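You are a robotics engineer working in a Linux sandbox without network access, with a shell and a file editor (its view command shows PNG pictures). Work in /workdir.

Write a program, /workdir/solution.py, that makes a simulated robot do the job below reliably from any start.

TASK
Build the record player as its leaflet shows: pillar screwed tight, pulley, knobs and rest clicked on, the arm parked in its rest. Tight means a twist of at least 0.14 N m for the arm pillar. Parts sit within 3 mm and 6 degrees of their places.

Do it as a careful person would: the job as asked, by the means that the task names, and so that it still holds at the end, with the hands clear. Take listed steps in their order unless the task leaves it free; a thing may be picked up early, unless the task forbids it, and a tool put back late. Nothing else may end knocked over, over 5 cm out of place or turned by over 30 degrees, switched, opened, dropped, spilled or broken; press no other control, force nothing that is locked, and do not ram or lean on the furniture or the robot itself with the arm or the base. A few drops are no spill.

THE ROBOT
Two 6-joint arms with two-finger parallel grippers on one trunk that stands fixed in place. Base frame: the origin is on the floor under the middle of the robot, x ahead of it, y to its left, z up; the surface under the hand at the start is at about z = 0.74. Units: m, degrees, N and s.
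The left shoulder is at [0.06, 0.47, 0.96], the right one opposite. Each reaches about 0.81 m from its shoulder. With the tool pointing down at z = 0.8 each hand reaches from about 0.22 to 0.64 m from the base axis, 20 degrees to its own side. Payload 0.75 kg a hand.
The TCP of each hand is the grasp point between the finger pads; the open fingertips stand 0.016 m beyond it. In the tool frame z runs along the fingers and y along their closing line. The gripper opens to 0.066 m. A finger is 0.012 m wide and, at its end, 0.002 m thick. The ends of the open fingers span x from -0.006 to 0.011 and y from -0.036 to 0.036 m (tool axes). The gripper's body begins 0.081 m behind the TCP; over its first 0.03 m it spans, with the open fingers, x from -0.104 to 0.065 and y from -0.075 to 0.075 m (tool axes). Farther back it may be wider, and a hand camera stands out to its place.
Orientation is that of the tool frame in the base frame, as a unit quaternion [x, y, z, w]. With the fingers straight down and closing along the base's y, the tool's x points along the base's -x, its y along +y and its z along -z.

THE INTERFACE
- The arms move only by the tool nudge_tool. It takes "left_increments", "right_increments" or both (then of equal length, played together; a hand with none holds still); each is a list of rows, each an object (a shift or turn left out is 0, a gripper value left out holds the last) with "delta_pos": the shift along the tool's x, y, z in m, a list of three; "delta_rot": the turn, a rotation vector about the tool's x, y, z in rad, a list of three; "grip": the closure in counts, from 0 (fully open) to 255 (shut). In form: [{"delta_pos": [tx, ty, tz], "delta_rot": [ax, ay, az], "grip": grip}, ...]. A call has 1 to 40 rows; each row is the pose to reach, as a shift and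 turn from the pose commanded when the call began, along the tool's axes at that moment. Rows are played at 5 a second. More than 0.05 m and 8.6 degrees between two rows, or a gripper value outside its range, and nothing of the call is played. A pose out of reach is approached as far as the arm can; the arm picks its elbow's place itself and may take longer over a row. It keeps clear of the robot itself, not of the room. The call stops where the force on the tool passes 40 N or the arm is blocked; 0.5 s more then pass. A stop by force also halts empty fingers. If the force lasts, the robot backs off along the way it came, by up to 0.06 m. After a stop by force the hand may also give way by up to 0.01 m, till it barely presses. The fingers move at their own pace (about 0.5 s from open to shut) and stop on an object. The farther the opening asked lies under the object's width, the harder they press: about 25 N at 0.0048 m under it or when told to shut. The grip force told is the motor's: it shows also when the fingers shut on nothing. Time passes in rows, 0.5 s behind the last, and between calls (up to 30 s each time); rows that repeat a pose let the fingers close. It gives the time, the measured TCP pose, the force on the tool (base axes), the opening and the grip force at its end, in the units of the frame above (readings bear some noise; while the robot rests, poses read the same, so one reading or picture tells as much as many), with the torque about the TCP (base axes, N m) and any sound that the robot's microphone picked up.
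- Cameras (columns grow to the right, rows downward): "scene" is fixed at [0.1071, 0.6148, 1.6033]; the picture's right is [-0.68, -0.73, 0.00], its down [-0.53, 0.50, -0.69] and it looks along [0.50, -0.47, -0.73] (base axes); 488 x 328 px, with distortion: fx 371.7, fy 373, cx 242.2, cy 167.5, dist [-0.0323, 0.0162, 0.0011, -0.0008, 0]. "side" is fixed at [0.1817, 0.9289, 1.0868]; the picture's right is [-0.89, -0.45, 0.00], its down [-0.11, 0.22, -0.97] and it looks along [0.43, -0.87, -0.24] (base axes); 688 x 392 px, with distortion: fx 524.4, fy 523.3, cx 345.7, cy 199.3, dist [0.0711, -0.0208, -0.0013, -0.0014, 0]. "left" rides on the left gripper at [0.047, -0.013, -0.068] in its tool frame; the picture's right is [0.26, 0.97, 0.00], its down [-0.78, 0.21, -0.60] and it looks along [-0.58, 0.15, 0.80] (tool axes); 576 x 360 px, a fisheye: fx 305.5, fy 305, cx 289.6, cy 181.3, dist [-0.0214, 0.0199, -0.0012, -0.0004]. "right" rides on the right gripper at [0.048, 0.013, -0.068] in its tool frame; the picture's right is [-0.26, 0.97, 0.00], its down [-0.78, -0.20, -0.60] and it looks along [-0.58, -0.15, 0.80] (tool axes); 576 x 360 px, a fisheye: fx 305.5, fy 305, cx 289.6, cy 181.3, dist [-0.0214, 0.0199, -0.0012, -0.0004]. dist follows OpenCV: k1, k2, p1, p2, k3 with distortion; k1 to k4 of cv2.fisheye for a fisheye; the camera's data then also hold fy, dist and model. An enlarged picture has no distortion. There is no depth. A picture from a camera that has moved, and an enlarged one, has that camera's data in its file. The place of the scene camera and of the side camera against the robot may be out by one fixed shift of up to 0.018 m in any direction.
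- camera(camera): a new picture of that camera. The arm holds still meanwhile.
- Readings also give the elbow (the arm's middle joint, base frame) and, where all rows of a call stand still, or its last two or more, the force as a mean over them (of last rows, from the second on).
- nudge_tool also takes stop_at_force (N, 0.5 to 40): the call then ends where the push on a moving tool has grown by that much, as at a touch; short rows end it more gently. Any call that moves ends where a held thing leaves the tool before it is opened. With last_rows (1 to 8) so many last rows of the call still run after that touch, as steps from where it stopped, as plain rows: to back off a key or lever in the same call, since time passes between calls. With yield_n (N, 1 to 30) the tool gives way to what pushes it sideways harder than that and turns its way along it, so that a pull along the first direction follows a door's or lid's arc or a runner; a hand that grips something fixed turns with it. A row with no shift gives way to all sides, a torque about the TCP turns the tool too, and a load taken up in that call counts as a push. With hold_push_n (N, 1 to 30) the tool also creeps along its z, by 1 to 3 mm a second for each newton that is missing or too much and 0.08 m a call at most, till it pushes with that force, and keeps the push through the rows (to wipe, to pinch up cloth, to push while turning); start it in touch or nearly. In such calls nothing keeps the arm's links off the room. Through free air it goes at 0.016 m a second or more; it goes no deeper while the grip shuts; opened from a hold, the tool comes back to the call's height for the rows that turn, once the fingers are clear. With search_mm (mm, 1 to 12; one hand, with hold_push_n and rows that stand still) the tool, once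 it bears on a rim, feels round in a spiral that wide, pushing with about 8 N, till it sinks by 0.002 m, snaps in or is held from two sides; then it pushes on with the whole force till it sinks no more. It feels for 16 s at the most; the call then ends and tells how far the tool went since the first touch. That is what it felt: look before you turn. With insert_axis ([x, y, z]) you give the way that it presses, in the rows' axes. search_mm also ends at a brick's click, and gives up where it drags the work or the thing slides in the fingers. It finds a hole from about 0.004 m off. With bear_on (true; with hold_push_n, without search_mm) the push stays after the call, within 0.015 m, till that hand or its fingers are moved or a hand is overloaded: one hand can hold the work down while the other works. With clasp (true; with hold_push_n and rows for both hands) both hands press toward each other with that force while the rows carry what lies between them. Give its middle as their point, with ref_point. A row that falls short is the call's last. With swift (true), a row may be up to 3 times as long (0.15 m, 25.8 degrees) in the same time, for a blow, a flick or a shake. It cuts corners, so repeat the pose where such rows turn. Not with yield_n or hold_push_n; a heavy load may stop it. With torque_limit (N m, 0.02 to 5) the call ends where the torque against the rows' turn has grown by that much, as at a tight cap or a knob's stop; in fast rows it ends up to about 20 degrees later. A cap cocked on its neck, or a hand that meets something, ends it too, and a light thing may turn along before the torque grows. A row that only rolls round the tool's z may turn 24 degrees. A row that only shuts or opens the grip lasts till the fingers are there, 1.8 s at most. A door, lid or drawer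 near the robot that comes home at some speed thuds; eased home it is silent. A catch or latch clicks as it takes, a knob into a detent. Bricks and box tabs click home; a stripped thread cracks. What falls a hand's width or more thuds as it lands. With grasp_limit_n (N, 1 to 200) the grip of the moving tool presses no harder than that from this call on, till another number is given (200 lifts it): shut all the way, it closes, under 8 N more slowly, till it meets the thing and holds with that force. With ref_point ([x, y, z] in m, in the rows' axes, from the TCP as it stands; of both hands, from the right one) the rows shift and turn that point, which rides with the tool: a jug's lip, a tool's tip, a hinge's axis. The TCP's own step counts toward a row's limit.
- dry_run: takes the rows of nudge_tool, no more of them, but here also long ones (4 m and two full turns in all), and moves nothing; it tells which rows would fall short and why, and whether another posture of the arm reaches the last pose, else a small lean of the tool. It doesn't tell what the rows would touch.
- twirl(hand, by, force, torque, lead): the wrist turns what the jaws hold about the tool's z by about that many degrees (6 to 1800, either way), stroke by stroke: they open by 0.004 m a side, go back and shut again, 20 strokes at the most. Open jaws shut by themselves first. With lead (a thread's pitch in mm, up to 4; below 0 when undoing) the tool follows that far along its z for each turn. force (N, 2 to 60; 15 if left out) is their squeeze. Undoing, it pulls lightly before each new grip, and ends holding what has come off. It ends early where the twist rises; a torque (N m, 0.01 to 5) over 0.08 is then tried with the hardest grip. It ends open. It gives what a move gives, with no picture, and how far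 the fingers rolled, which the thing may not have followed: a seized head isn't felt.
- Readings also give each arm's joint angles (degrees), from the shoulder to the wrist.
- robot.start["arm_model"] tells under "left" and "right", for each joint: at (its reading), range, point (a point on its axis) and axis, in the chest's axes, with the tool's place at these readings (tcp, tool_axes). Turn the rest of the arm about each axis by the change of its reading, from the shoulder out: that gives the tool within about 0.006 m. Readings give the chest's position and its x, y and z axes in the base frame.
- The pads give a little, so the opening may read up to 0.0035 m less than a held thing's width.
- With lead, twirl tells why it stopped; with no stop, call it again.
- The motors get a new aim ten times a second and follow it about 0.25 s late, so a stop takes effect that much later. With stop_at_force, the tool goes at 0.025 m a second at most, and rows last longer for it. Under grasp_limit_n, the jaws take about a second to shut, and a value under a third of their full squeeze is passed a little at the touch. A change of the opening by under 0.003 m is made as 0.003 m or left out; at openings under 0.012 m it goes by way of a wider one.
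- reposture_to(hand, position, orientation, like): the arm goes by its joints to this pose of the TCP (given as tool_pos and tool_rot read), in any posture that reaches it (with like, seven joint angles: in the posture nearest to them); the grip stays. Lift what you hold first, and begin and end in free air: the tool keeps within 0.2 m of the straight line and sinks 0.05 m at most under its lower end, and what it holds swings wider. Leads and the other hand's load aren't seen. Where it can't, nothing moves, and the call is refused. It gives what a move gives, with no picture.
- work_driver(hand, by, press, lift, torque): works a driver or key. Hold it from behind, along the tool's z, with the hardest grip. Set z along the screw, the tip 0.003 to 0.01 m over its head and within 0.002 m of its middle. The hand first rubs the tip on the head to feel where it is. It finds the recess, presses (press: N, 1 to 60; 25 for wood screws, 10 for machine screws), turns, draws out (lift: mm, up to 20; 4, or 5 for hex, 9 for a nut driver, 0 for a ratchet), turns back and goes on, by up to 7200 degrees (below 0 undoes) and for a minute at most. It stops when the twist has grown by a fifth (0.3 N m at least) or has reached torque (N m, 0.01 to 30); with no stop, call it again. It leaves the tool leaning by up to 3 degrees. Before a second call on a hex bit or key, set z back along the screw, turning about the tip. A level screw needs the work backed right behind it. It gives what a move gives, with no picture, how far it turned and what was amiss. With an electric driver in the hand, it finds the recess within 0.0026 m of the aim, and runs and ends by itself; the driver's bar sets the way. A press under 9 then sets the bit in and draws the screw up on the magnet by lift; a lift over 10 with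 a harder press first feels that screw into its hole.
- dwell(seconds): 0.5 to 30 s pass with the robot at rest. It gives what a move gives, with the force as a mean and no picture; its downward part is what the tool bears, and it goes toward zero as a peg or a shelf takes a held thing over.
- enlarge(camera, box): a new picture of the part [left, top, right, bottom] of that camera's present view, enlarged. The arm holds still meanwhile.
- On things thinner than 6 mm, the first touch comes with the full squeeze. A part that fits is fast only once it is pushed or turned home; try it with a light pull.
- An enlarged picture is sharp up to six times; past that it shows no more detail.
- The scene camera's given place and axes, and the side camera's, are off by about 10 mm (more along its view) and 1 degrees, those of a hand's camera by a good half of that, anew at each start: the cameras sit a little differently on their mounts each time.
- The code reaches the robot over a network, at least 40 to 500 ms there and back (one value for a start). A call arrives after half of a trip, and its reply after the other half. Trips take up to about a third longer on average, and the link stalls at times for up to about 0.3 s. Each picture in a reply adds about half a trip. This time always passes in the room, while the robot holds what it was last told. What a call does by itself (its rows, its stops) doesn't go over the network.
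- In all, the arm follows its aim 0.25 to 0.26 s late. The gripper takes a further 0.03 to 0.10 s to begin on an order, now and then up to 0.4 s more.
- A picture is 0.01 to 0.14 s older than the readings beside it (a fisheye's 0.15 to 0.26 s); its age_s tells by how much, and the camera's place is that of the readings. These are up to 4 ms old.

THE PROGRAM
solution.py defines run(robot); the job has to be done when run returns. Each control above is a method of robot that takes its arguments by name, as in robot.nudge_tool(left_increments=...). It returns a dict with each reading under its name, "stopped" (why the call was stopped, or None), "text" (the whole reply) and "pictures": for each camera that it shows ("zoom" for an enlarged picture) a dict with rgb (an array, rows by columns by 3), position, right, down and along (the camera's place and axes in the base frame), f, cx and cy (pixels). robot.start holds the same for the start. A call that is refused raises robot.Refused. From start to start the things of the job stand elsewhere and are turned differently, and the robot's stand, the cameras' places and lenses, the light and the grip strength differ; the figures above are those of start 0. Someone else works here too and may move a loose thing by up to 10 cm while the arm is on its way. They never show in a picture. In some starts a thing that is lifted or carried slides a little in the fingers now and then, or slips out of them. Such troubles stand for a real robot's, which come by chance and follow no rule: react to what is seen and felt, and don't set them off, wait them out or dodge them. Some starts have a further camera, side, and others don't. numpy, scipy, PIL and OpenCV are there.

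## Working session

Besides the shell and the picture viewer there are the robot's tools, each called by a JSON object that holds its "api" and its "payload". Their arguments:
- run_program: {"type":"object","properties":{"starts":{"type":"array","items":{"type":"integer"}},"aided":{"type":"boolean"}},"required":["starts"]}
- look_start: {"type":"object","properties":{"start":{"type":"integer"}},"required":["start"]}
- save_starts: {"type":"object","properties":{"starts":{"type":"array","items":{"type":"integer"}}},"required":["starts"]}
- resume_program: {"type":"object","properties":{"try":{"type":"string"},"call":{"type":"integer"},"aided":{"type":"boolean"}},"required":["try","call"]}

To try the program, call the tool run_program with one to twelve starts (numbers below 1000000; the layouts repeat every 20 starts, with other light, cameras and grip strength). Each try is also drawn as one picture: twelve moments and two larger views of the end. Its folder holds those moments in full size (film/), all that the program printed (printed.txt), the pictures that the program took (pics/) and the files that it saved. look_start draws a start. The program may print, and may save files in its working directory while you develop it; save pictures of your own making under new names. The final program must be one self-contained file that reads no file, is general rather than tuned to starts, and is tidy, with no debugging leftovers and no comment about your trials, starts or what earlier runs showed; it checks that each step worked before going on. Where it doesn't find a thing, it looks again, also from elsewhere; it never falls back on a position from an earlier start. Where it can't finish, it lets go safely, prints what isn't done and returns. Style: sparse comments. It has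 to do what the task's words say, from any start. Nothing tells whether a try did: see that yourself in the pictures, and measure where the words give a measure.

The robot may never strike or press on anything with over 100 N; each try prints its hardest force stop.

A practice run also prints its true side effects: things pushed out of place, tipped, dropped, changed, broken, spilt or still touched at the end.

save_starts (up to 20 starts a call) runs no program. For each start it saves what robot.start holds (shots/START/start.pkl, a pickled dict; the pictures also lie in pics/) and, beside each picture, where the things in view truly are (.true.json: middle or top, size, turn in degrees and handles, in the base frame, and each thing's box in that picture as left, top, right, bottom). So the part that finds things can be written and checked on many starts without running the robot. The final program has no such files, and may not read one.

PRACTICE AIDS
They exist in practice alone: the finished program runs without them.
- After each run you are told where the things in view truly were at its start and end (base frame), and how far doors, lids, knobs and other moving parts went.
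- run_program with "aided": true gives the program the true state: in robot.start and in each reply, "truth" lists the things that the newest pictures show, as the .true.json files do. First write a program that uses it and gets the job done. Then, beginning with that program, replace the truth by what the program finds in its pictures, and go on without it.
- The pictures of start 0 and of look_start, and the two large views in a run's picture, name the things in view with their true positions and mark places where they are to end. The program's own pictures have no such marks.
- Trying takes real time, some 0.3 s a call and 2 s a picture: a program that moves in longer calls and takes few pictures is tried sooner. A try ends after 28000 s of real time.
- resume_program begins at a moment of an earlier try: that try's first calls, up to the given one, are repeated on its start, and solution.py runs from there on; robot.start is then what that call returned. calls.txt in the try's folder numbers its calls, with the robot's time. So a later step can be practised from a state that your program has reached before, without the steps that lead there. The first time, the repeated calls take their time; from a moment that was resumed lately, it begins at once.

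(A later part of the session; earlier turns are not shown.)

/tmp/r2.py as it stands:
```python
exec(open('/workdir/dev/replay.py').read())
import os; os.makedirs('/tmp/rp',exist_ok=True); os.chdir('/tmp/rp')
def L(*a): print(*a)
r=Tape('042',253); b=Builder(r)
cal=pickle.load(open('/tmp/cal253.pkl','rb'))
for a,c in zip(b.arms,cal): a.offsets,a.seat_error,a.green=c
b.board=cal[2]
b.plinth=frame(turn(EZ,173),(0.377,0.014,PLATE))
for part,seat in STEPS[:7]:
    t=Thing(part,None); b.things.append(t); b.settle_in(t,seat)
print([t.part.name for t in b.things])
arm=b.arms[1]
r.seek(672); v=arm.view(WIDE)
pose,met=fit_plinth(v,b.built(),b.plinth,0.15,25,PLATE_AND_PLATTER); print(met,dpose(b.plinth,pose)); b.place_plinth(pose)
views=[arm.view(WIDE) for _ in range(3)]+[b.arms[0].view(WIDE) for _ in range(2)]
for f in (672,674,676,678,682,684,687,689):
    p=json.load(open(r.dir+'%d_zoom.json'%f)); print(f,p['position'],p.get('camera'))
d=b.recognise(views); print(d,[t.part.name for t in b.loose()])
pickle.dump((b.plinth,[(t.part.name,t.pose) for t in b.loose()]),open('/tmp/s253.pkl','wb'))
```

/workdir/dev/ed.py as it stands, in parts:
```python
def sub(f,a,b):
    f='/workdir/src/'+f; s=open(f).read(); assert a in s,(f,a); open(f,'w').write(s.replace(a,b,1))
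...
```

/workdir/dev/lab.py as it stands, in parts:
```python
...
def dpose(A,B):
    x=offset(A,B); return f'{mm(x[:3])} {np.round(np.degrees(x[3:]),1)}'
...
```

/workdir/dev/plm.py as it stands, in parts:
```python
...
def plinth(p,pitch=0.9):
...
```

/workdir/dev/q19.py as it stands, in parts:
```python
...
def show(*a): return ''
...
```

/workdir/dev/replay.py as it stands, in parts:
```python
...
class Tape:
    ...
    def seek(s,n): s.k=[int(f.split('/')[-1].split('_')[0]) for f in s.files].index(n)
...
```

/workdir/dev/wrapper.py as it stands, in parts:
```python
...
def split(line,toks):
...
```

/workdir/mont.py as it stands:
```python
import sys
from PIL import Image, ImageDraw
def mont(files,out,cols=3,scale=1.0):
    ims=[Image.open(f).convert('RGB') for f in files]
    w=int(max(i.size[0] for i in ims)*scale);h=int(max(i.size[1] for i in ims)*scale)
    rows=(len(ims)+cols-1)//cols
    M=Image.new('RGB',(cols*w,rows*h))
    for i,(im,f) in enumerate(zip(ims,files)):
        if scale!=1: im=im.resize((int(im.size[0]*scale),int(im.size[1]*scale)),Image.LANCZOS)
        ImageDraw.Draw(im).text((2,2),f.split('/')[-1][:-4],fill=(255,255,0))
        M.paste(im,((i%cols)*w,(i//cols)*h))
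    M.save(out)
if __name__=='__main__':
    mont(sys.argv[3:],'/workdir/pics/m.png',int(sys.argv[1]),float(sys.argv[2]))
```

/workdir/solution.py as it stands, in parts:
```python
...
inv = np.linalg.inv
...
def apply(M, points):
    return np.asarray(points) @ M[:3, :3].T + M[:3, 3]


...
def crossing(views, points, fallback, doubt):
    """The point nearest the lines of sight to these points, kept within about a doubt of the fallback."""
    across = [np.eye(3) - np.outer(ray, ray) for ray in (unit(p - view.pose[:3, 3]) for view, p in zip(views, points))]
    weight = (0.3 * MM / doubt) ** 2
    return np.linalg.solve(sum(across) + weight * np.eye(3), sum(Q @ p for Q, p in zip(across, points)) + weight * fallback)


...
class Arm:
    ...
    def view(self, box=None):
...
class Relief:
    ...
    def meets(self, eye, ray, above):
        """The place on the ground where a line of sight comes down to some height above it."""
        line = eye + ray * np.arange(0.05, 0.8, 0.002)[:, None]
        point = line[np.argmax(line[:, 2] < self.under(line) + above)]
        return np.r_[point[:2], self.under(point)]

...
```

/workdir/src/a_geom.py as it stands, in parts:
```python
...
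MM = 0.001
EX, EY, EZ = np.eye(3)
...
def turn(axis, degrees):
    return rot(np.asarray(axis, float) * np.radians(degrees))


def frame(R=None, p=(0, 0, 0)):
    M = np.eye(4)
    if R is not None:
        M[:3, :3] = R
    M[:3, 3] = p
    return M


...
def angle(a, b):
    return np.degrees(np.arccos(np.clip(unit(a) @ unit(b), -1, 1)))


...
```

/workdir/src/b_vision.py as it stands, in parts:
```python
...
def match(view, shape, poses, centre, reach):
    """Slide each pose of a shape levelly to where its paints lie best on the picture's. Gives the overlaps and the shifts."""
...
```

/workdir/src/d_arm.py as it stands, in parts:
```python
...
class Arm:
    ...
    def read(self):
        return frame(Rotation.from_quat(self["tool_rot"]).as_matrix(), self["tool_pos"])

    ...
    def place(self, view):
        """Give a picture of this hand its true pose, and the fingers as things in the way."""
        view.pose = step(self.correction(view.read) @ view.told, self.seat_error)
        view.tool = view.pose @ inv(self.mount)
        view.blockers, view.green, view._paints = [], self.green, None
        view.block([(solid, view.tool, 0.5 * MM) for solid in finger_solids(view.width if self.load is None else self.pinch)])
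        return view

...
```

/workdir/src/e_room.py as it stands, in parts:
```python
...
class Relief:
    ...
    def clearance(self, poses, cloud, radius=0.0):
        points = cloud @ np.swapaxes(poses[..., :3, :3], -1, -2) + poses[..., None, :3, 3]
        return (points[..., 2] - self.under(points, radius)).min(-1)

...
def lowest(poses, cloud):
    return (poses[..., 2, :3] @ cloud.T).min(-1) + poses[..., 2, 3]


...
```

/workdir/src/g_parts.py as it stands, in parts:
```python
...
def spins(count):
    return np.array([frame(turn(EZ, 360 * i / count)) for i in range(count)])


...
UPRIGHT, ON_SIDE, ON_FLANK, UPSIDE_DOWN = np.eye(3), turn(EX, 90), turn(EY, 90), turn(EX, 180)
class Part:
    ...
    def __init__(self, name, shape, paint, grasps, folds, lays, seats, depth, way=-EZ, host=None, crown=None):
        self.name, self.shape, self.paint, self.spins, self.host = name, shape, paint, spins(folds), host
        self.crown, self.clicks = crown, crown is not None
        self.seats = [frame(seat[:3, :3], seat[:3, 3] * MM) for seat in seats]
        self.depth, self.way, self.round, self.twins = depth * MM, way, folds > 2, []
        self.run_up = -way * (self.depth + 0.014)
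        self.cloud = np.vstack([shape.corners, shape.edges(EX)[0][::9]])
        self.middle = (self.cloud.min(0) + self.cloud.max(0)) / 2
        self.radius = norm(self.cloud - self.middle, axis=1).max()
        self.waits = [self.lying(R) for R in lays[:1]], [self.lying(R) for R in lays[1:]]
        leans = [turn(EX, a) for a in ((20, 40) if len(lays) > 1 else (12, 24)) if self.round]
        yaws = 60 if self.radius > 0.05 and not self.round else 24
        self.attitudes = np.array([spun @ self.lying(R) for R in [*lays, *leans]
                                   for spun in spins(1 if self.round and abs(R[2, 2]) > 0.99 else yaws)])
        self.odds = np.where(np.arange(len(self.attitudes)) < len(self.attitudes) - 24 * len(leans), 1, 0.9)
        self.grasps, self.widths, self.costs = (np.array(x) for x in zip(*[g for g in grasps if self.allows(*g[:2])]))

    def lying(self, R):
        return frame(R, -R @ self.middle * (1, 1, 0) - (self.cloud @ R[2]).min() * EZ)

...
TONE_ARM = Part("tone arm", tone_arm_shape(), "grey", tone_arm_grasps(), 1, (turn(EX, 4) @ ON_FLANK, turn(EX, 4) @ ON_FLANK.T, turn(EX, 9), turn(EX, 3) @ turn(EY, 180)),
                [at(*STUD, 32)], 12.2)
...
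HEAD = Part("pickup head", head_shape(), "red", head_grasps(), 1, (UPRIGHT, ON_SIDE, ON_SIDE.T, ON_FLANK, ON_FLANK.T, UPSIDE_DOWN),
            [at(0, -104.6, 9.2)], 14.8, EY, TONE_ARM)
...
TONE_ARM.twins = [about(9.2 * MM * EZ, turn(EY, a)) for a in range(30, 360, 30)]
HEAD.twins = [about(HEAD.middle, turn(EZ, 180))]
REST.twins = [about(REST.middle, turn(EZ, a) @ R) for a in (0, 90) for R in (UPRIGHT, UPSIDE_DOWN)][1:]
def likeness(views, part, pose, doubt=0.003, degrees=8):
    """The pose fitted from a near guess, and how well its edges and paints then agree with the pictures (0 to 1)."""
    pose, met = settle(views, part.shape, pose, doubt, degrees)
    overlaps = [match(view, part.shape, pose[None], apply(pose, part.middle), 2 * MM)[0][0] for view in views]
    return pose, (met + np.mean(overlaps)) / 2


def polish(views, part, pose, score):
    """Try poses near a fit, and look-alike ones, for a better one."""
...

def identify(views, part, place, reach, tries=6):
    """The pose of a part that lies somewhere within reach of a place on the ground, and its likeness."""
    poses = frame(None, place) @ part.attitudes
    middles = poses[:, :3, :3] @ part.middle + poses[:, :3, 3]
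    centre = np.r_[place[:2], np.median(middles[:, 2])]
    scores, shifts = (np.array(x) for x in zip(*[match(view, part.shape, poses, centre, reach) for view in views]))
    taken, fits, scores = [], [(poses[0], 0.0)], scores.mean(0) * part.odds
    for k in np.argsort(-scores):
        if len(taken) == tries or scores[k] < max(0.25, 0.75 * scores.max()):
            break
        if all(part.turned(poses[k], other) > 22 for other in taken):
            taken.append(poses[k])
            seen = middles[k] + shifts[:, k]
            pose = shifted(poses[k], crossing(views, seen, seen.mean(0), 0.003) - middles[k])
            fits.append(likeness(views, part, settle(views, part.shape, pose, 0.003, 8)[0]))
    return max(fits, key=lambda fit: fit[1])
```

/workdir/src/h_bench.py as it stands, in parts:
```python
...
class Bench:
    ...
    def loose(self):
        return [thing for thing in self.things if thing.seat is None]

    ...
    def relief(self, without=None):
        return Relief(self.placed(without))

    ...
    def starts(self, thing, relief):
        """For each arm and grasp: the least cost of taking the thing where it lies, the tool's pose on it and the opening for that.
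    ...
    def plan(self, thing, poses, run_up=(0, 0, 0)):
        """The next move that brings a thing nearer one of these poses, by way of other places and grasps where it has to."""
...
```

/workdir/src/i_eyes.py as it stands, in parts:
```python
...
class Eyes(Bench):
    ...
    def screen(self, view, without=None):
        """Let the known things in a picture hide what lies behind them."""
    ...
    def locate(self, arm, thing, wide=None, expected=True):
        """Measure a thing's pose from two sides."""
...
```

View /workdir/pics/m.png

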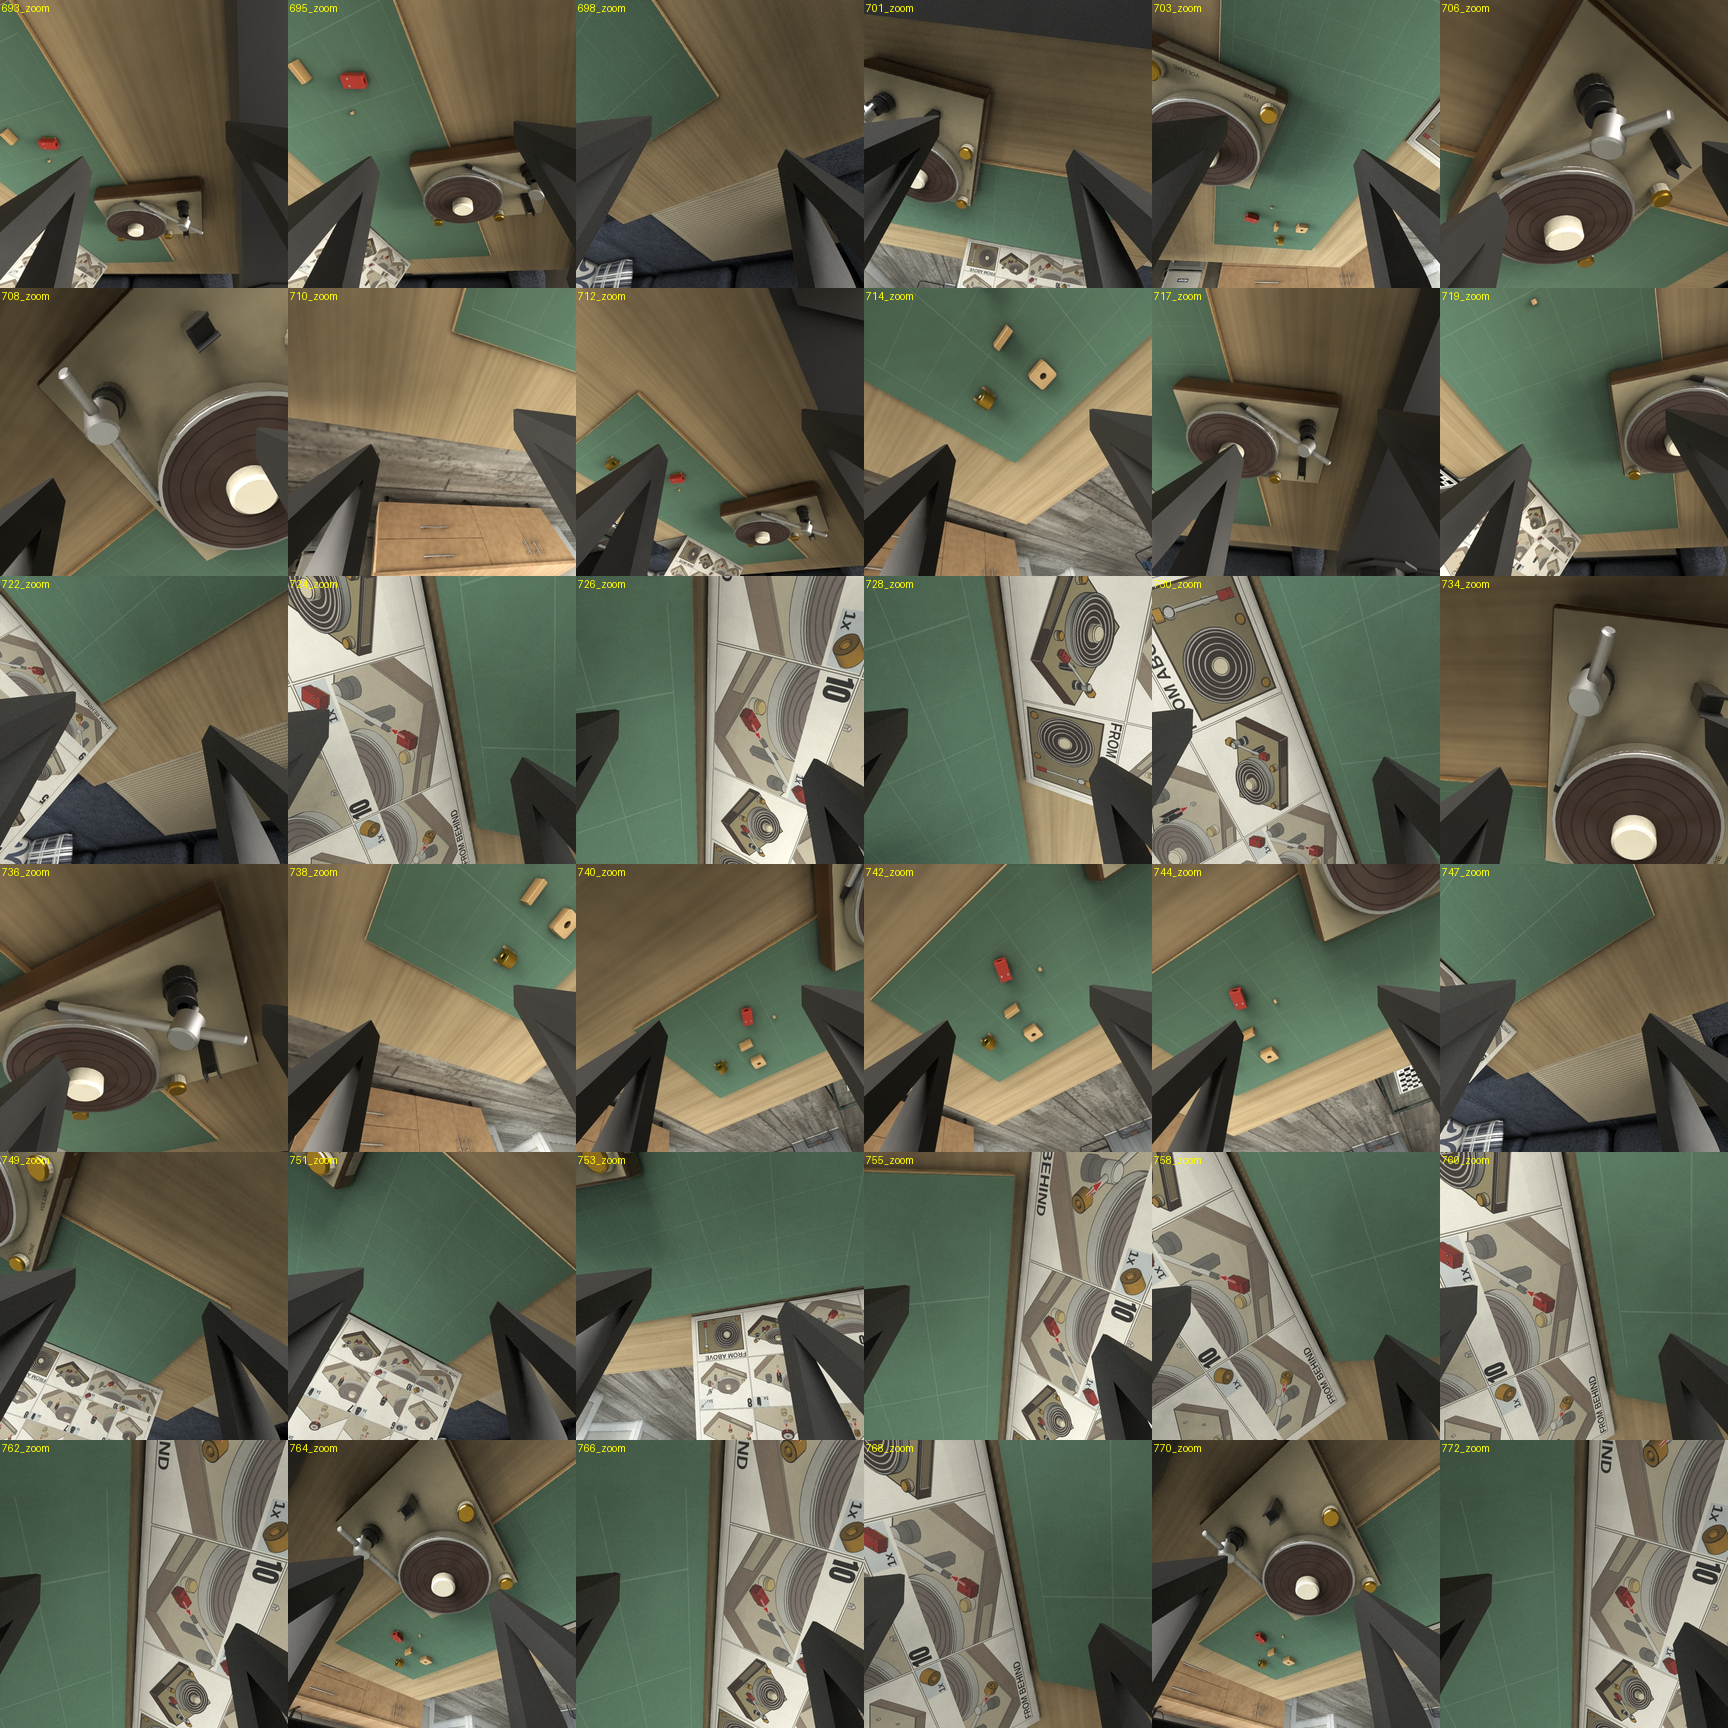

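```bash
cd /workdir && cat dev/ed.py && cat > /tmp/e1.py <<'E'
exec(open('/workdir/dev/ed.py').read())
sub('src/g_parts.py','''        self.depth, self.way, self.round, self.twins = depth * MM, way, folds > 2, []
''','''        self.depth, self.way, self.round, self.twins, self.propped = depth * MM, way, folds > 2, [], []
''')
sub('src/g_parts.py','''HEAD.twins = ''','''TONE_ARM.propped = [spun @ TONE_ARM.lying(turn(EX, a) @ R) for a in (22, -22) for R in (UPRIGHT, ON_FLANK) for spun in spins(60)]
HEAD.twins = ''')
sub('src/g_parts.py','''def identify(views, part, place, reach, tries=6):
    """The pose of a part that lies somewhere within reach of a place on the ground, and its likeness."""
    poses = frame(None, place) @ part.attitudes
    middles = poses[:, :3, :3] @ part.middle + poses[:, :3, 3]
    centre = np.r_[place[:2], np.median(middles[:, 2])]
    scores, shifts = (np.array(x) for x in zip(*[match(view, part.shape, poses, centre, reach) for view in views]))
    taken, fits, scores = [], [(poses[0], 0.0)], scores.mean(0) * part.odds
''','''def identify(views, part, place, reach, tries=6):
    """The pose of a part that lies, or else leans on something, within reach of a place on the ground, and its likeness."""
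    fit = best_fit(views, part, frame(None, place) @ part.attitudes, part.odds, reach, tries)
    if fit[1] < 0.7 and part.propped:
        return max(fit, best_fit(views, part, frame(None, place) @ part.propped, 1, reach, tries), key=lambda fit: fit[1])
    return fit


def best_fit(views, part, poses, odds, reach, tries):
    """Slide each of these poses over the pictures, and fit the most promising ones."""
    middles = poses[:, :3, :3] @ part.middle + poses[:, :3, 3]
    scores, shifts = (np.array(x) for x in zip(*[match(view, part.shape, poses, np.median(middles, axis=0), reach) for view in views]))
    taken, fits, scores = [], [(poses[0], 0.0)], scores.mean(0) * odds
''')
E
python /tmp/e1.py && git diff 2>/dev/null | head -0; diff bak/0041/g_parts.py src/g_parts.py; cat > /tmp/r3.py <<'E'
exec(open('/tmp/r2.py').read())
t=b.loose()[0]; P0=t.pose.copy()
def loc(n,expected,arm=1,pose=None):
    r.seek(n); t.pose=P0.copy() if pose is None else pose; t0=time.process_time()
    try: b.locate(b.arms[arm],t,expected=expected); print('  ->',mm(t.middle),'tilt',angle(t.pose[:3,2],EZ),'tube',t.pose[:3,1],'rel',dpose(b.plinth@TONE_ARM.seats[0],t.pose),'gap',b.relief(t).clearance(t.pose,t.part.cloud,4*MM))
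    except Lost as e: print(e); return
    print('cpu',time.process_time()-t0)
    try: b.plan(t,(b.plinth@TONE_ARM.seats[0])[None],b.plinth[:3,:3]@TONE_ARM.run_up)
    except Stuck as e: print(e); print(np.isfinite(b.starts(t,b.relief(t))[0]).sum(1))
loc(687,False)
loc(706,False)
loc(734,False,0)
flat=frame(turn(EZ,68),(0.313,-0.028,0.779))@TONE_ARM.lying(ON_FLANK)
loc(687,False,1,flat)
loc(706,False,1,flat)
loc(734,False,0,flat)
E
rm -f /tmp/rp/v_*; time python /tmp/r3.py 2>&1 | tail -32; python mont.py 5 0.6 /tmp/rp/v_*.jpg
```

```text
def sub(f,a,b):
    f='/workdir/src/'+f; s=open(f).read(); assert a in s,(f,a); open(f,'w').write(s.replace(a,b,1))
def cut(f,a,b,new):
    f='/workdir/src/'+f; s=open(f).read(); i=s.index(a); j=s.index(b,i+1) if b else len(s); open(f,'w').write(s[:i]+new+s[j:])
['pulley', 'idler wheel', 'knob', 'knob', 'platter', 'pillar', 'arm rest']
0.7639250223590925 [ 3.6  0.9 -3. ] [-0.   2.3  1.3]
672 [0.2539, -0.1048, 1.0827] None
674 [0.1828, -0.1835, 1.0498] None
676 [0.1504, -0.0939, 1.0589] None
678 [0.3545, -0.2169, 1.0444] None
682 [0.2793, 0.218, 1.0405] None
684 [0.1899, 0.1819, 1.034] None
687 [0.2081, -0.1234, 0.9827] None
689 [0.2683, 0.0377, 1.0144] None
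red []
brass []
grey [(' arm', np.float32(0.66), 1), (' arm', np.float32(0.54), 2), (' arm', np.float32(0.53), 2), (' arm', np.float32(0.41), 1)]
 found tone arm [313.1 -27.9 790.3] tilt 92 0.66 0
[<__main__.Thing object at 0x7f78ec511790>] ['tone arm']
locate tone arm 0.34 [-45.9  18.9 -11.2] [ -7.9 145.1 -11.1] [1, 2]
the tone arm is no longer there
locate tone arm 0.34 [-44.8  17.4 -11. ] [ -7.4 144.2 -11.1] [3, 4]
the tone arm is no longer there
locate tone arm 0.36 [-16.4   4.2  -8.2] [  -8.4 -101.9    3.4] [5, 6]
the tone arm is no longer there
locate tone arm 0.36 [-45.1   7.9  -6.1] [  14.4 -127.8   13. ] [7, 8]
the tone arm is no longer there
locate tone arm 0.34 [-57.5   4.1  -3.7] [-18.4 145.9  -2.3] [9, 10]
the tone arm is no longer there
locate tone arm 0.38 [-29.6  -1.3  -5.6] [  5.9 -85.9   9.2] [11, 12]
the tone arm is no longer thereTraceback (most recent call last):
  File "/tmp/e1.py", line 2, in <module>
    sub('src/g_parts.py','''        self.depth, self.way, self.round, self.twins = depth * MM, way, folds > 2, []
    ~~~^^^^^^^^^^^^^^^^^^^^^^^^^^^^^^^^^^^^^^^^^^^^^^^^^^^^^^^^^^^^^^^^^^^^^^^^^^^^^^^^^^^^^^^^^^^^^^^^^^^^^^^^^^
    ''','''        self.depth, self.way, self.round, self.twins, self.propped = depth * MM, way, folds > 2, [], []
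    ^^^^^^^^^^^^^^^^^^^^^^^^^^^^^^^^^^^^^^^^^^^^^^^^^^^^^^^^^^^^^^^^^^^^^^^^^^^^^^^^^^^^^^^^^^^^^^^^^^^^^^^^^^^^^^
    ''')
    ^^^^
  File "<string>", line 2, in sub
FileNotFoundError: [Errno 2] No such file or directory: '/workdir/src/src/g_parts.py'

real	1m16.313s
user	1m17.488s
sys	0m0.140s
```

View /workdir/pics/m.png

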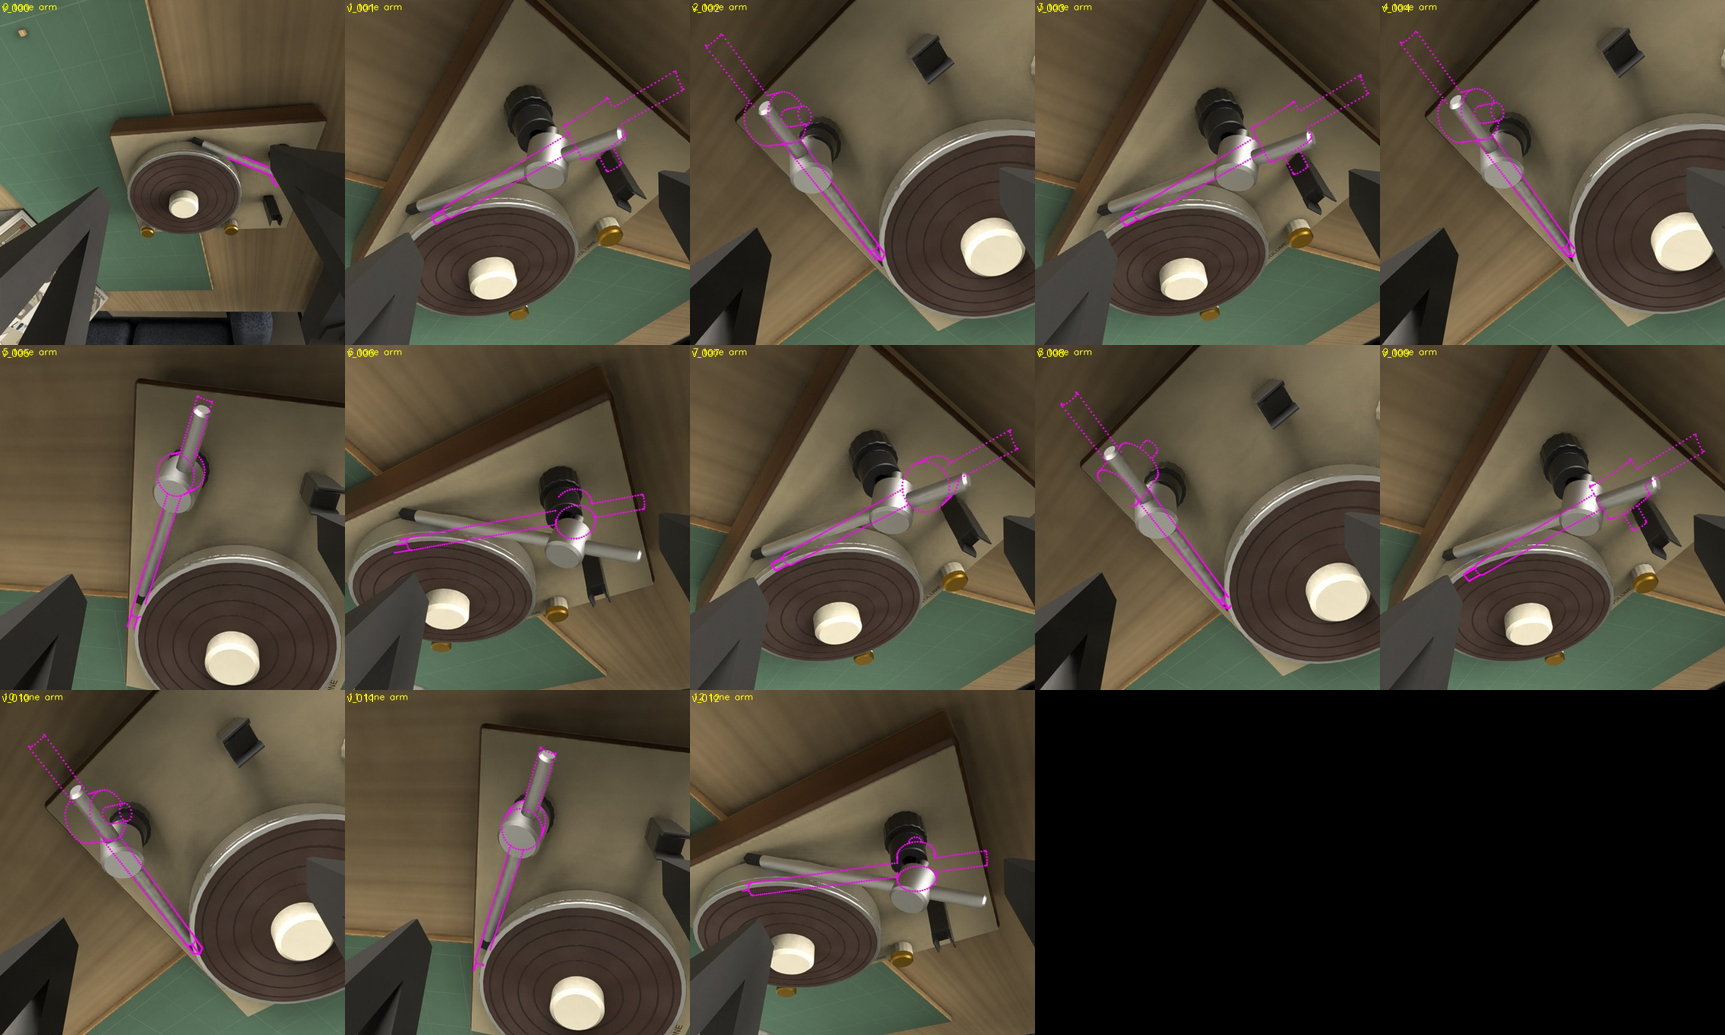

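```bash
cd /workdir && sed -i "s#'src/g_parts.py'#'g_parts.py'#" /tmp/e1.py && python /tmp/e1.py && cat dev/dv.py; rm -f /tmp/rp/v_*; time python /tmp/r3.py 2>&1 | tail -28; python mont.py 5 0.6 /tmp/rp/v_*.jpg
```

```text
import glob,pickle,json,time,sys,os
for f in sorted(glob.glob('/workdir/src/[a-y]_*.py')): exec(compile(open(f).read(),f,'exec'))
np.set_printoptions(precision=3,suppress=True,linewidth=170)
def shots(run):
    S=pickle.load(open(f'/workdir/runs/{run}/shots.pkl','rb'))
    for s in S:
        s['v']=View(s['p']); h=s['h']; r=s['r']
        if h in('left','right'): s['tool']=frame(Rotation.from_quat(r[h+'_tool_rot']).as_matrix(),r[h+'_tool_pos'])
    return S
def loadview(png):
    p=json.load(open(png[:-4]+'.json')); p['rgb']=cv2.imread(png)[:,:,::-1].copy(); return View(p)
def draw(view,items,scale=1,text=None):
    im=cv2.resize(view.rgb,None,fx=scale,fy=scale,interpolation=cv2.INTER_CUBIC) if scale!=1 else view.rgb.copy()
    im=np.ascontiguousarray(im)
    for (shape,pose),col in zip(items,[(255,0,255),(0,255,255),(255,255,0),(0,0,255)]*9):
        k,P,uv,n=visible_edges(view,shape,pose)
        for u in (uv+0.5)*scale-0.5: cv2.circle(im,tuple(int(x) for x in np.round(u*8)),8,col,-1,cv2.LINE_AA,3)
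    if text: cv2.putText(im,text,(4,16),0,0.5,(255,255,0),1,cv2.LINE_AA)
    return im
def sheet(ims,cols=3,scale=1,out='/workdir/pics/m.png'):
    if scale!=1: ims=[cv2.resize(i,None,fx=scale,fy=scale,interpolation=cv2.INTER_AREA) for i in ims]
    h=max(i.shape[0] for i in ims);w=max(i.shape[1] for i in ims);rows=(len(ims)+cols-1)//cols
    M=np.zeros((rows*h,cols*w,3),np.uint8)
    for k,i in enumerate(ims): M[k//cols*h:k//cols*h+i.shape[0],k%cols*w:k%cols*w+i.shape[1]]=i if i.ndim==3 else i[...,None]
    cv2.imwrite(out,M[:,:,::-1])
def sfit(view,shape,pose,reaches=(40,28,20,14,9,6,4,3,2,2),sig=(0.02,0.1)):
    lam=np.diag([1/sig[0]**2]*3+[1/sig[1]**2]*3)
    for reach in reaches:
        part=[]
        for v in group(view):
            k,P,uv,n=visible_edges(v,shape,pose)
            if len(k): part.append((*find_edges(v,uv,n,reach),edge_jacobian(v,pose,P,uv,n)))
        if not part: return pose,0
        d,w,J=[np.concatenate(x) for x in zip(*part)]; x=np.zeros(6)
        for _ in range(5):
            r=d-J@x; W=w/(1+(r/(reach*0.35))**2)**2/(reach*0.35)**2
            x=np.linalg.solve(J.T@(J*W[:,None])+lam,J.T@(W*d))
        pose=step(pose,x)
    return pose,float(np.mean(w*np.exp(-(d-J@x)**2/2)))
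def group(v): return v if isinstance(v,(list,tuple)) else [v]
def bundle(build,par,free,views,poses,reaches=(6,4,3,3,2,2,2),sig=0.7):
    """joint fit of shape parameters and one pose for each view"""
    par=dict(par); poses=list(poses)
    for reach in reaches:
        shape=build(par); alt=[build({**par,k:par[k]+1e-3}) for k in free]; rows=[]
        for g,M in zip(views,poses):
            part=[]
            for v in group(g):
                k,P,uv,n=visible_edges(v,shape,M)
                if not len(k): continue
                d,w=find_edges(v,uv,n,reach); J=edge_jacobian(v,M,P,uv,n)
                eye=apply(inv(M),v.pose[:3,3])
                Js=np.stack([(J[:,:3]*(a.edges(eye)[0][k]-P)).sum(1)/1e-3 for a in alt],1)
                part.append((J,Js,d,w))
            rows.append([np.concatenate(x) for x in zip(*part)])
        xs=[np.zeros(6) for _ in views]; y=np.zeros(len(free))
        for _ in range(4):
            H=np.eye(len(free))/sig**2; g=np.zeros(len(free)); keep=[]
            for (J,Js,d,w),x in zip(rows,xs):
                r=d-J@x-Js@y; W=w/(1+(r/(reach*0.4))**2)**2/(reach*0.4)**2
                A=inv(J.T@(J*W[:,None])+np.diag([1/0.01**2]*3+[1/0.05**2]*3)); B=J.T@(Js*W[:,None]); a=J.T@(W*d)
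                H+=Js.T@(Js*W[:,None])-B.T@A@B; g+=Js.T@(W*d)-B.T@A@a; keep.append((A,B,a))
            y=np.linalg.solve(H,g); xs=[A@(a-B@y) for A,B,a in keep]
        for k,dy in zip(free,y): par[k]+=dy
        poses=[step(M,x) for M,x in zip(poses,xs)]
    sd=np.sqrt(np.diag(inv(H)))
    print(' '.join(f'{k}={par[k]:.2f}({s:.2f})' for k,s in zip(free,sd)))
    return par,poses

def msfit(view,shape,M0,n=12,sp=0.006,sr=2,seed=0,**kw):
    rng=np.random.default_rng(seed); best=(M0,-1)
    for i in range(n):
        M=M0 if i==0 else step(M0,np.r_[rng.normal(size=3)*sp,np.radians(rng.normal(size=3)*sr)])
        r=sfit(view,shape,M,**kw)
        if r[1]>best[1]: best=r
    return best
684 [0.1899, 0.1819, 1.034] None
687 [0.2081, -0.1234, 0.9827] None
689 [0.2683, 0.0377, 1.0144] None
red []
brass []
grey [(' arm', np.float32(0.73), 2), (' arm', np.float32(0.66), 1), (' arm', np.float32(0.53), 2), (' arm', np.float32(0.5), 1)]
 found tone arm [320.  -42.7 815.3] tilt 22 0.73 0
[<__main__.Thing object at 0x7f67314a5790>] ['tone arm']
locate tone arm 0.73 [0.1 1.2 1.8] [ 0.9 -1.3 -0.9] [1, 2]
  -> [319.1 -43.2 816.8] tilt 22.5712479804849 tube [-0.864  0.326  0.383] rel [ 3.1 -3.2 11.5] [  16.6  -23.3 -103.6] gap -0.025802281327682364
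cpu 7.580069238
plan tone arm right goal cost 0.1 0.1 0.0 w22/30 tilt 15 8
locate tone arm 0.72 [0.1 1.3 1.6] [ 0.9 -1.4 -1. ] [3, 4]
  -> [319.  -43.1 816.7] tilt 22.59058740989629 tube [-0.864  0.327  0.383] rel [ 3.2 -3.2 11.4] [  16.5  -23.4 -103.6] gap -0.025999092501293508
cpu 7.547208187999999
plan tone arm right goal cost 0.1 0.1 0.0 w22/30 tilt 15 8
locate tone arm 0.55 [ 6.7 19.   4.8] [ 7.9  1.1 -3.3] [5, 6]
the tone arm is no longer there
locate tone arm 0.73 [-39.2 -13.2  -9.3] [ 16.9 -89.9  18.5] [7, 8]
  -> [319.2 -43.2 816.9] tilt 22.551011628339875 tube [-0.864  0.326  0.383] rel [ 3.1 -3.2 11.6] [  16.7  -23.2 -103.6] gap -0.02568926748674505
cpu 11.446939725999997
plan tone arm right goal cost 0.1 0.1 0.0 w22/30 tilt 15 8
locate tone arm 0.72 [-38.9 -13.   -9.3] [ 17.  -90.   18.5] [9, 10]
  -> [319.  -43.2 816.6] tilt 22.59175462876948 tube [-0.864  0.327  0.383] rel [ 3.2 -3.2 11.3] [  16.6  -23.3 -103.7] gap -0.02602739619602623
cpu 11.697384997
plan tone arm right goal cost 0.1 0.1 0.0 w22/30 tilt 15 8
locate tone arm 0.54 [-48.4   2.5  -3.2] [ 23.7 -86.   22.4] [11, 12]
the tone arm is no longer there
real	1m24.043s
user	1m24.974s
sys	0m0.207s
```

View /workdir/pics/m.png

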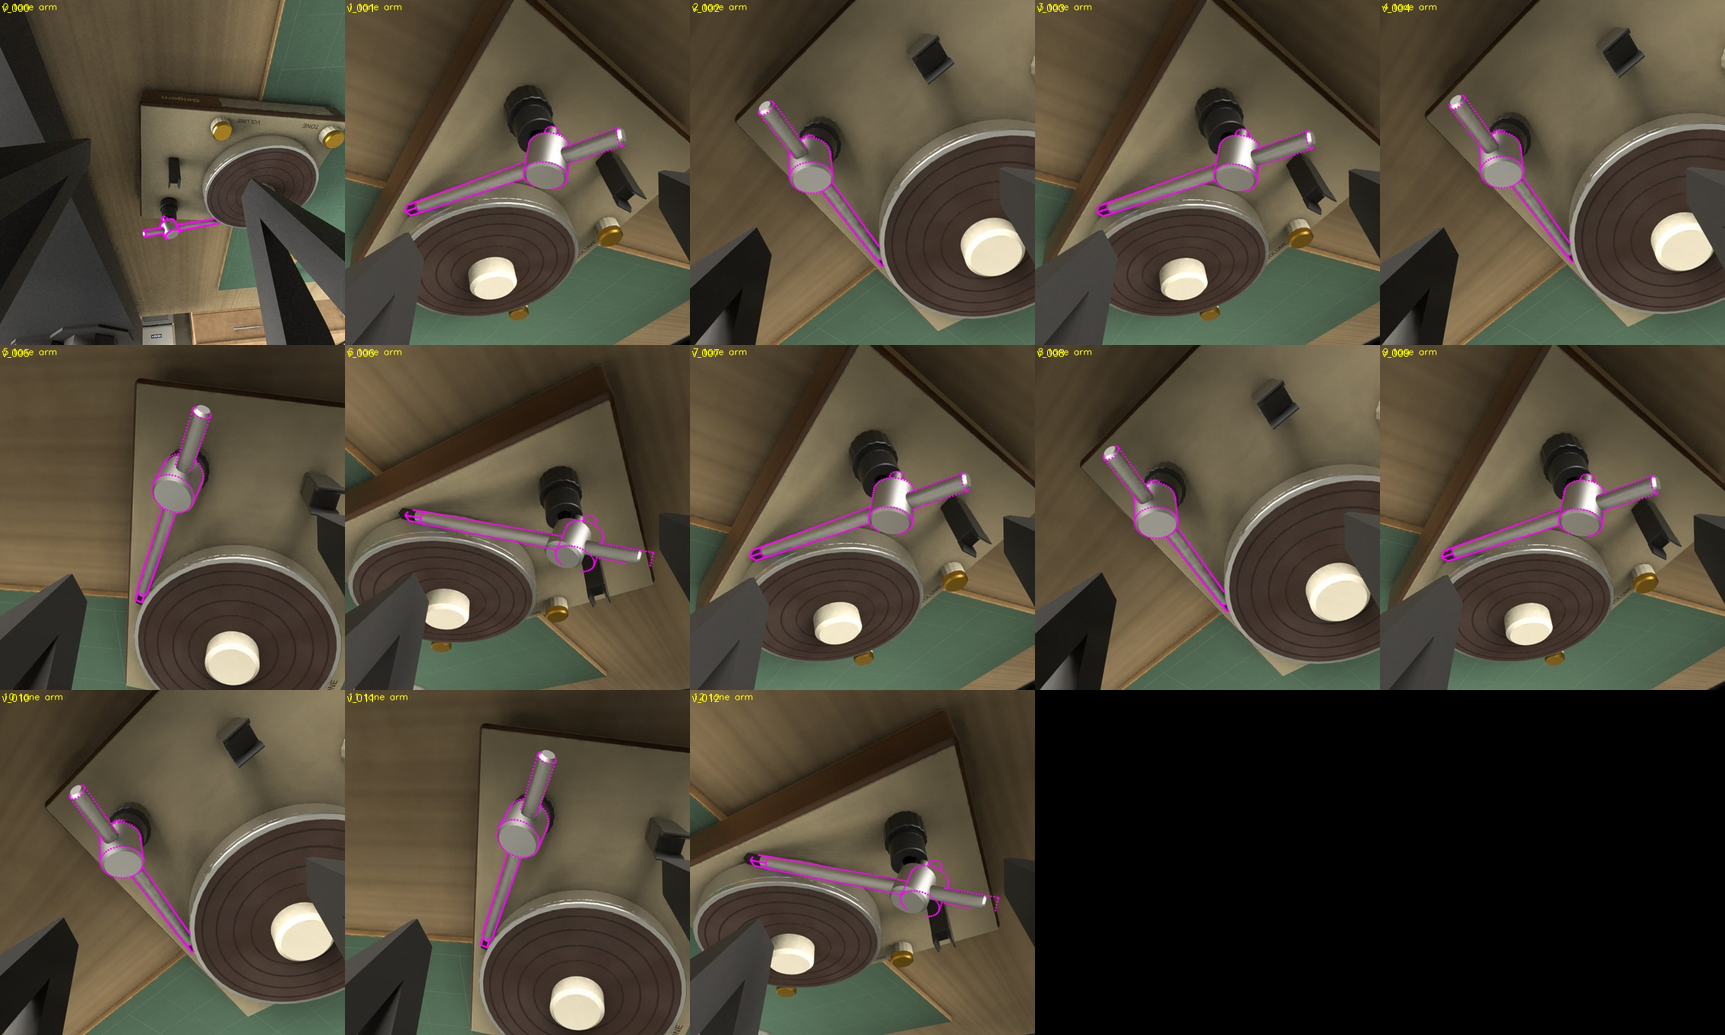

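```bash
cd /workdir && md5sum solution.py && diff bak/0041/g_parts.py src/g_parts.py; cat runs/042_start253/pics/734_zoom.json | head -c 600; echo; ls runs/042_start253/pics | awk -F_ '$1>=731 && $1<=737' | tr '\n' ' '; cat > /tmp/r4.py <<'E'
exec(open('/tmp/r3.py').read().split('loc(687,False)')[0])
loc(734,False,1)
for arm in (0,1):
  for n in (724,728,755,760):
    r.seek(n); v=b.arms[arm].view(); c=b.relief().meets(v.pose[:3,3],v.pose[:3,2],0.009)
    ray=v.pose[:3,2]; eye=v.pose[:3,3]
    r.seek(n); vs=[b.arms[arm].view(),b.arms[arm].view()]
    c=crossing(vs,[w.pose[:3,3]+0.2*w.pose[:3,2] for w in vs],eye,1.0)
    print(arm,n,mm(c),'board',mm(apply(inv(b.board),c)))
E
python /tmp/r4.py 2>&1 | tail -13
```

```text
a12fd1a9fef93f95eb8e88da3ab676b4  solution.py
26c26
<         self.depth, self.way, self.round, self.twins = depth * MM, way, folds > 2, []
---
>         self.depth, self.way, self.round, self.twins, self.propped = depth * MM, way, folds > 2, [], []
95a96
> TONE_ARM.propped = [spun @ TONE_ARM.lying(turn(EX, a) @ R) for a in (22, -22) for R in (UPRIGHT, ON_FLANK) for spun in spins(60)]
120,121c121,129
<     """The pose of a part that lies somewhere within reach of a place on the ground, and its likeness."""
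<     poses = frame(None, place) @ part.attitudes
---
>     """The pose of a part that lies, or else leans on something, within reach of a place on the ground, and its likeness."""
>     fit = best_fit(views, part, frame(None, place) @ part.attitudes, part.odds, reach, tries)
>     if fit[1] < 0.7 and part.propped:
>         return max(fit, best_fit(views, part, frame(None, place) @ part.propped, 1, reach, tries), key=lambda fit: fit[1])
>     return fit
> 
> 
> def best_fit(views, part, poses, odds, reach, tries):
>     """Slide each of these poses over the pictures, and fit the most promising ones."""
123,125c131,132
<     centre = np.r_[place[:2], np.median(middles[:, 2])]
<     scores, shifts = (np.array(x) for x in zip(*[match(view, part.shape, poses, centre, reach) for view in views]))
<     taken, fits, scores = [], [(poses[0], 0.0)], scores.mean(0) * part.odds
---
>     scores, shifts = (np.array(x) for x in zip(*[match(view, part.shape, poses, np.median(middles, axis=0), reach) for view in views]))
>     taken, fits, scores = [], [(poses[0], 0.0)], scores.mean(0) * odds
{"position": [0.2509, 0.0009, 1.0196], "right": [0.0442, 0.9878, -0.1493], "down": [0.8721, 0.0347, 0.4881], "along": [0.4874, -0.1517, -0.8599], "f": 566.9, "cx": 300.0, "cy": 423.7, "age_s": 0.262}
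734_zoom.json 734_zoom.png 736_zoom.json 736_zoom.png [<__main__.Thing object at 0x7f4004615850>] ['tone arm']
locate tone arm 0.70 [0.4 1.  1.3] [ 0.8 -1.1 -1. ] [14, 15]
  -> [319.3 -42.9 816.3] tilt 22.43608424323191 tube [-0.864  0.328  0.381] rel [ 3.  -3.5 10.9] [  16.7  -23.  -103.7] gap -0.026182208867344903
cpu 6.226406748000002
plan tone arm right goal cost 0.1 0.1 0.0 w22/30 tilt 15 8
0 724 [716.3 325.9 830.8] board [-332.3  139.2   81.3]
0 728 [687.9 199.9 859.9] board [-206.8  108.4  110.5]
0 755 [701.9 357.1 840.7] board [-363.8  125.4   91.3]
0 760 [708.6 336.2 829.3] board [-342.8  131.6   79.8]
1 724 [706.9 332.7 833.5] board [-339.3  129.9   84.1]
1 728 [681.7 203.1 863.6] board [-210.3  102.2  114.1]
1 755 [693.3 365.6 842. ] board [-372.5  117.    92.6]
1 760 [698.7 342.6 832.1] board [-349.4  122.    82.6]
```

```bash
cd /workdir && cat > /tmp/r4.py <<'E'
exec(open('/tmp/r3.py').read().split('loc(687,False)')[0])
for n in (724,728,755,760,766):
    arm=0
    r.seek(n); vs=[b.arms[arm].view(),b.arms[arm].view()]
    c=crossing(vs,[w.pose[:3,3]+0.2*w.ray(np.array(w.rgb.shape[1::-1])/2) for w in vs],vs[0].pose[:3,3],1.0)
    print(n,mm(c),'board',mm(apply(inv(b.board),c)))
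    t.pose=frame(None,c-0.011*EZ)@TONE_ARM.lying(ON_FLANK)
    for v in vs: b.screen(v,t)
    pose,score=polish(vs,TONE_ARM,*identify(vs,TONE_ARM,c-0.011*EZ,0.02))
    print('   %.2f'%score,mm(apply(pose,TONE_ARM.middle)),mm(apply(inv(b.board),apply(pose,TONE_ARM.middle))),'gap',b.relief(t).clearance(pose,TONE_ARM.cloud,4*MM),'low',lowest(pose,TONE_ARM.cloud),[show(v,[(TONE_ARM.shape,pose)],'x') for v in vs])
E
rm -f /tmp/rp/v_*; python /tmp/r4.py 2>&1 | tail -10; python mont.py 4 0.6 /tmp/rp/v_*.jpg
```

```text
724 [756.4 317.8 757.3] board [-323.4  179.2    7.9]
   0.63 [755.6 318.7 736.1] [-324.3  178.3  -13.4] gap -0.01891119089314186 low 0.7210888186436013 [1, 2]
728 [723.  184.7 791.5] board [-191.   143.1   42. ]
   0.61 [751.6 176.6 749.9] [-182.4  171.5    0.5] gap -0.001325521227024784 low 0.7386744883097184 [3, 4]
755 [733.6 349.  764.8] board [-355.1  157.    15.3]
   0.64 [751.7 358.2 741.8] [-363.9  175.2   -7.7] gap -0.014106160099755405 low 0.7258938494369878 [5, 6]
760 [749.1 329.  754.7] board [-334.7  172.1    5.2]
   0.61 [769.2 326.5 732.3] [-331.8  192.1  -17.1] gap -0.2861339211150954 low 0.7212765858012118 [7, 8]
766 [745.9 329.5 758.2] board [-335.3  168.9    8.7]
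   0.66 [755.6 324.1 741.2] [-329.7  178.5   -8.3] gap -0.013326035543668291 low 0.7266739739930749 [9, 10]
```

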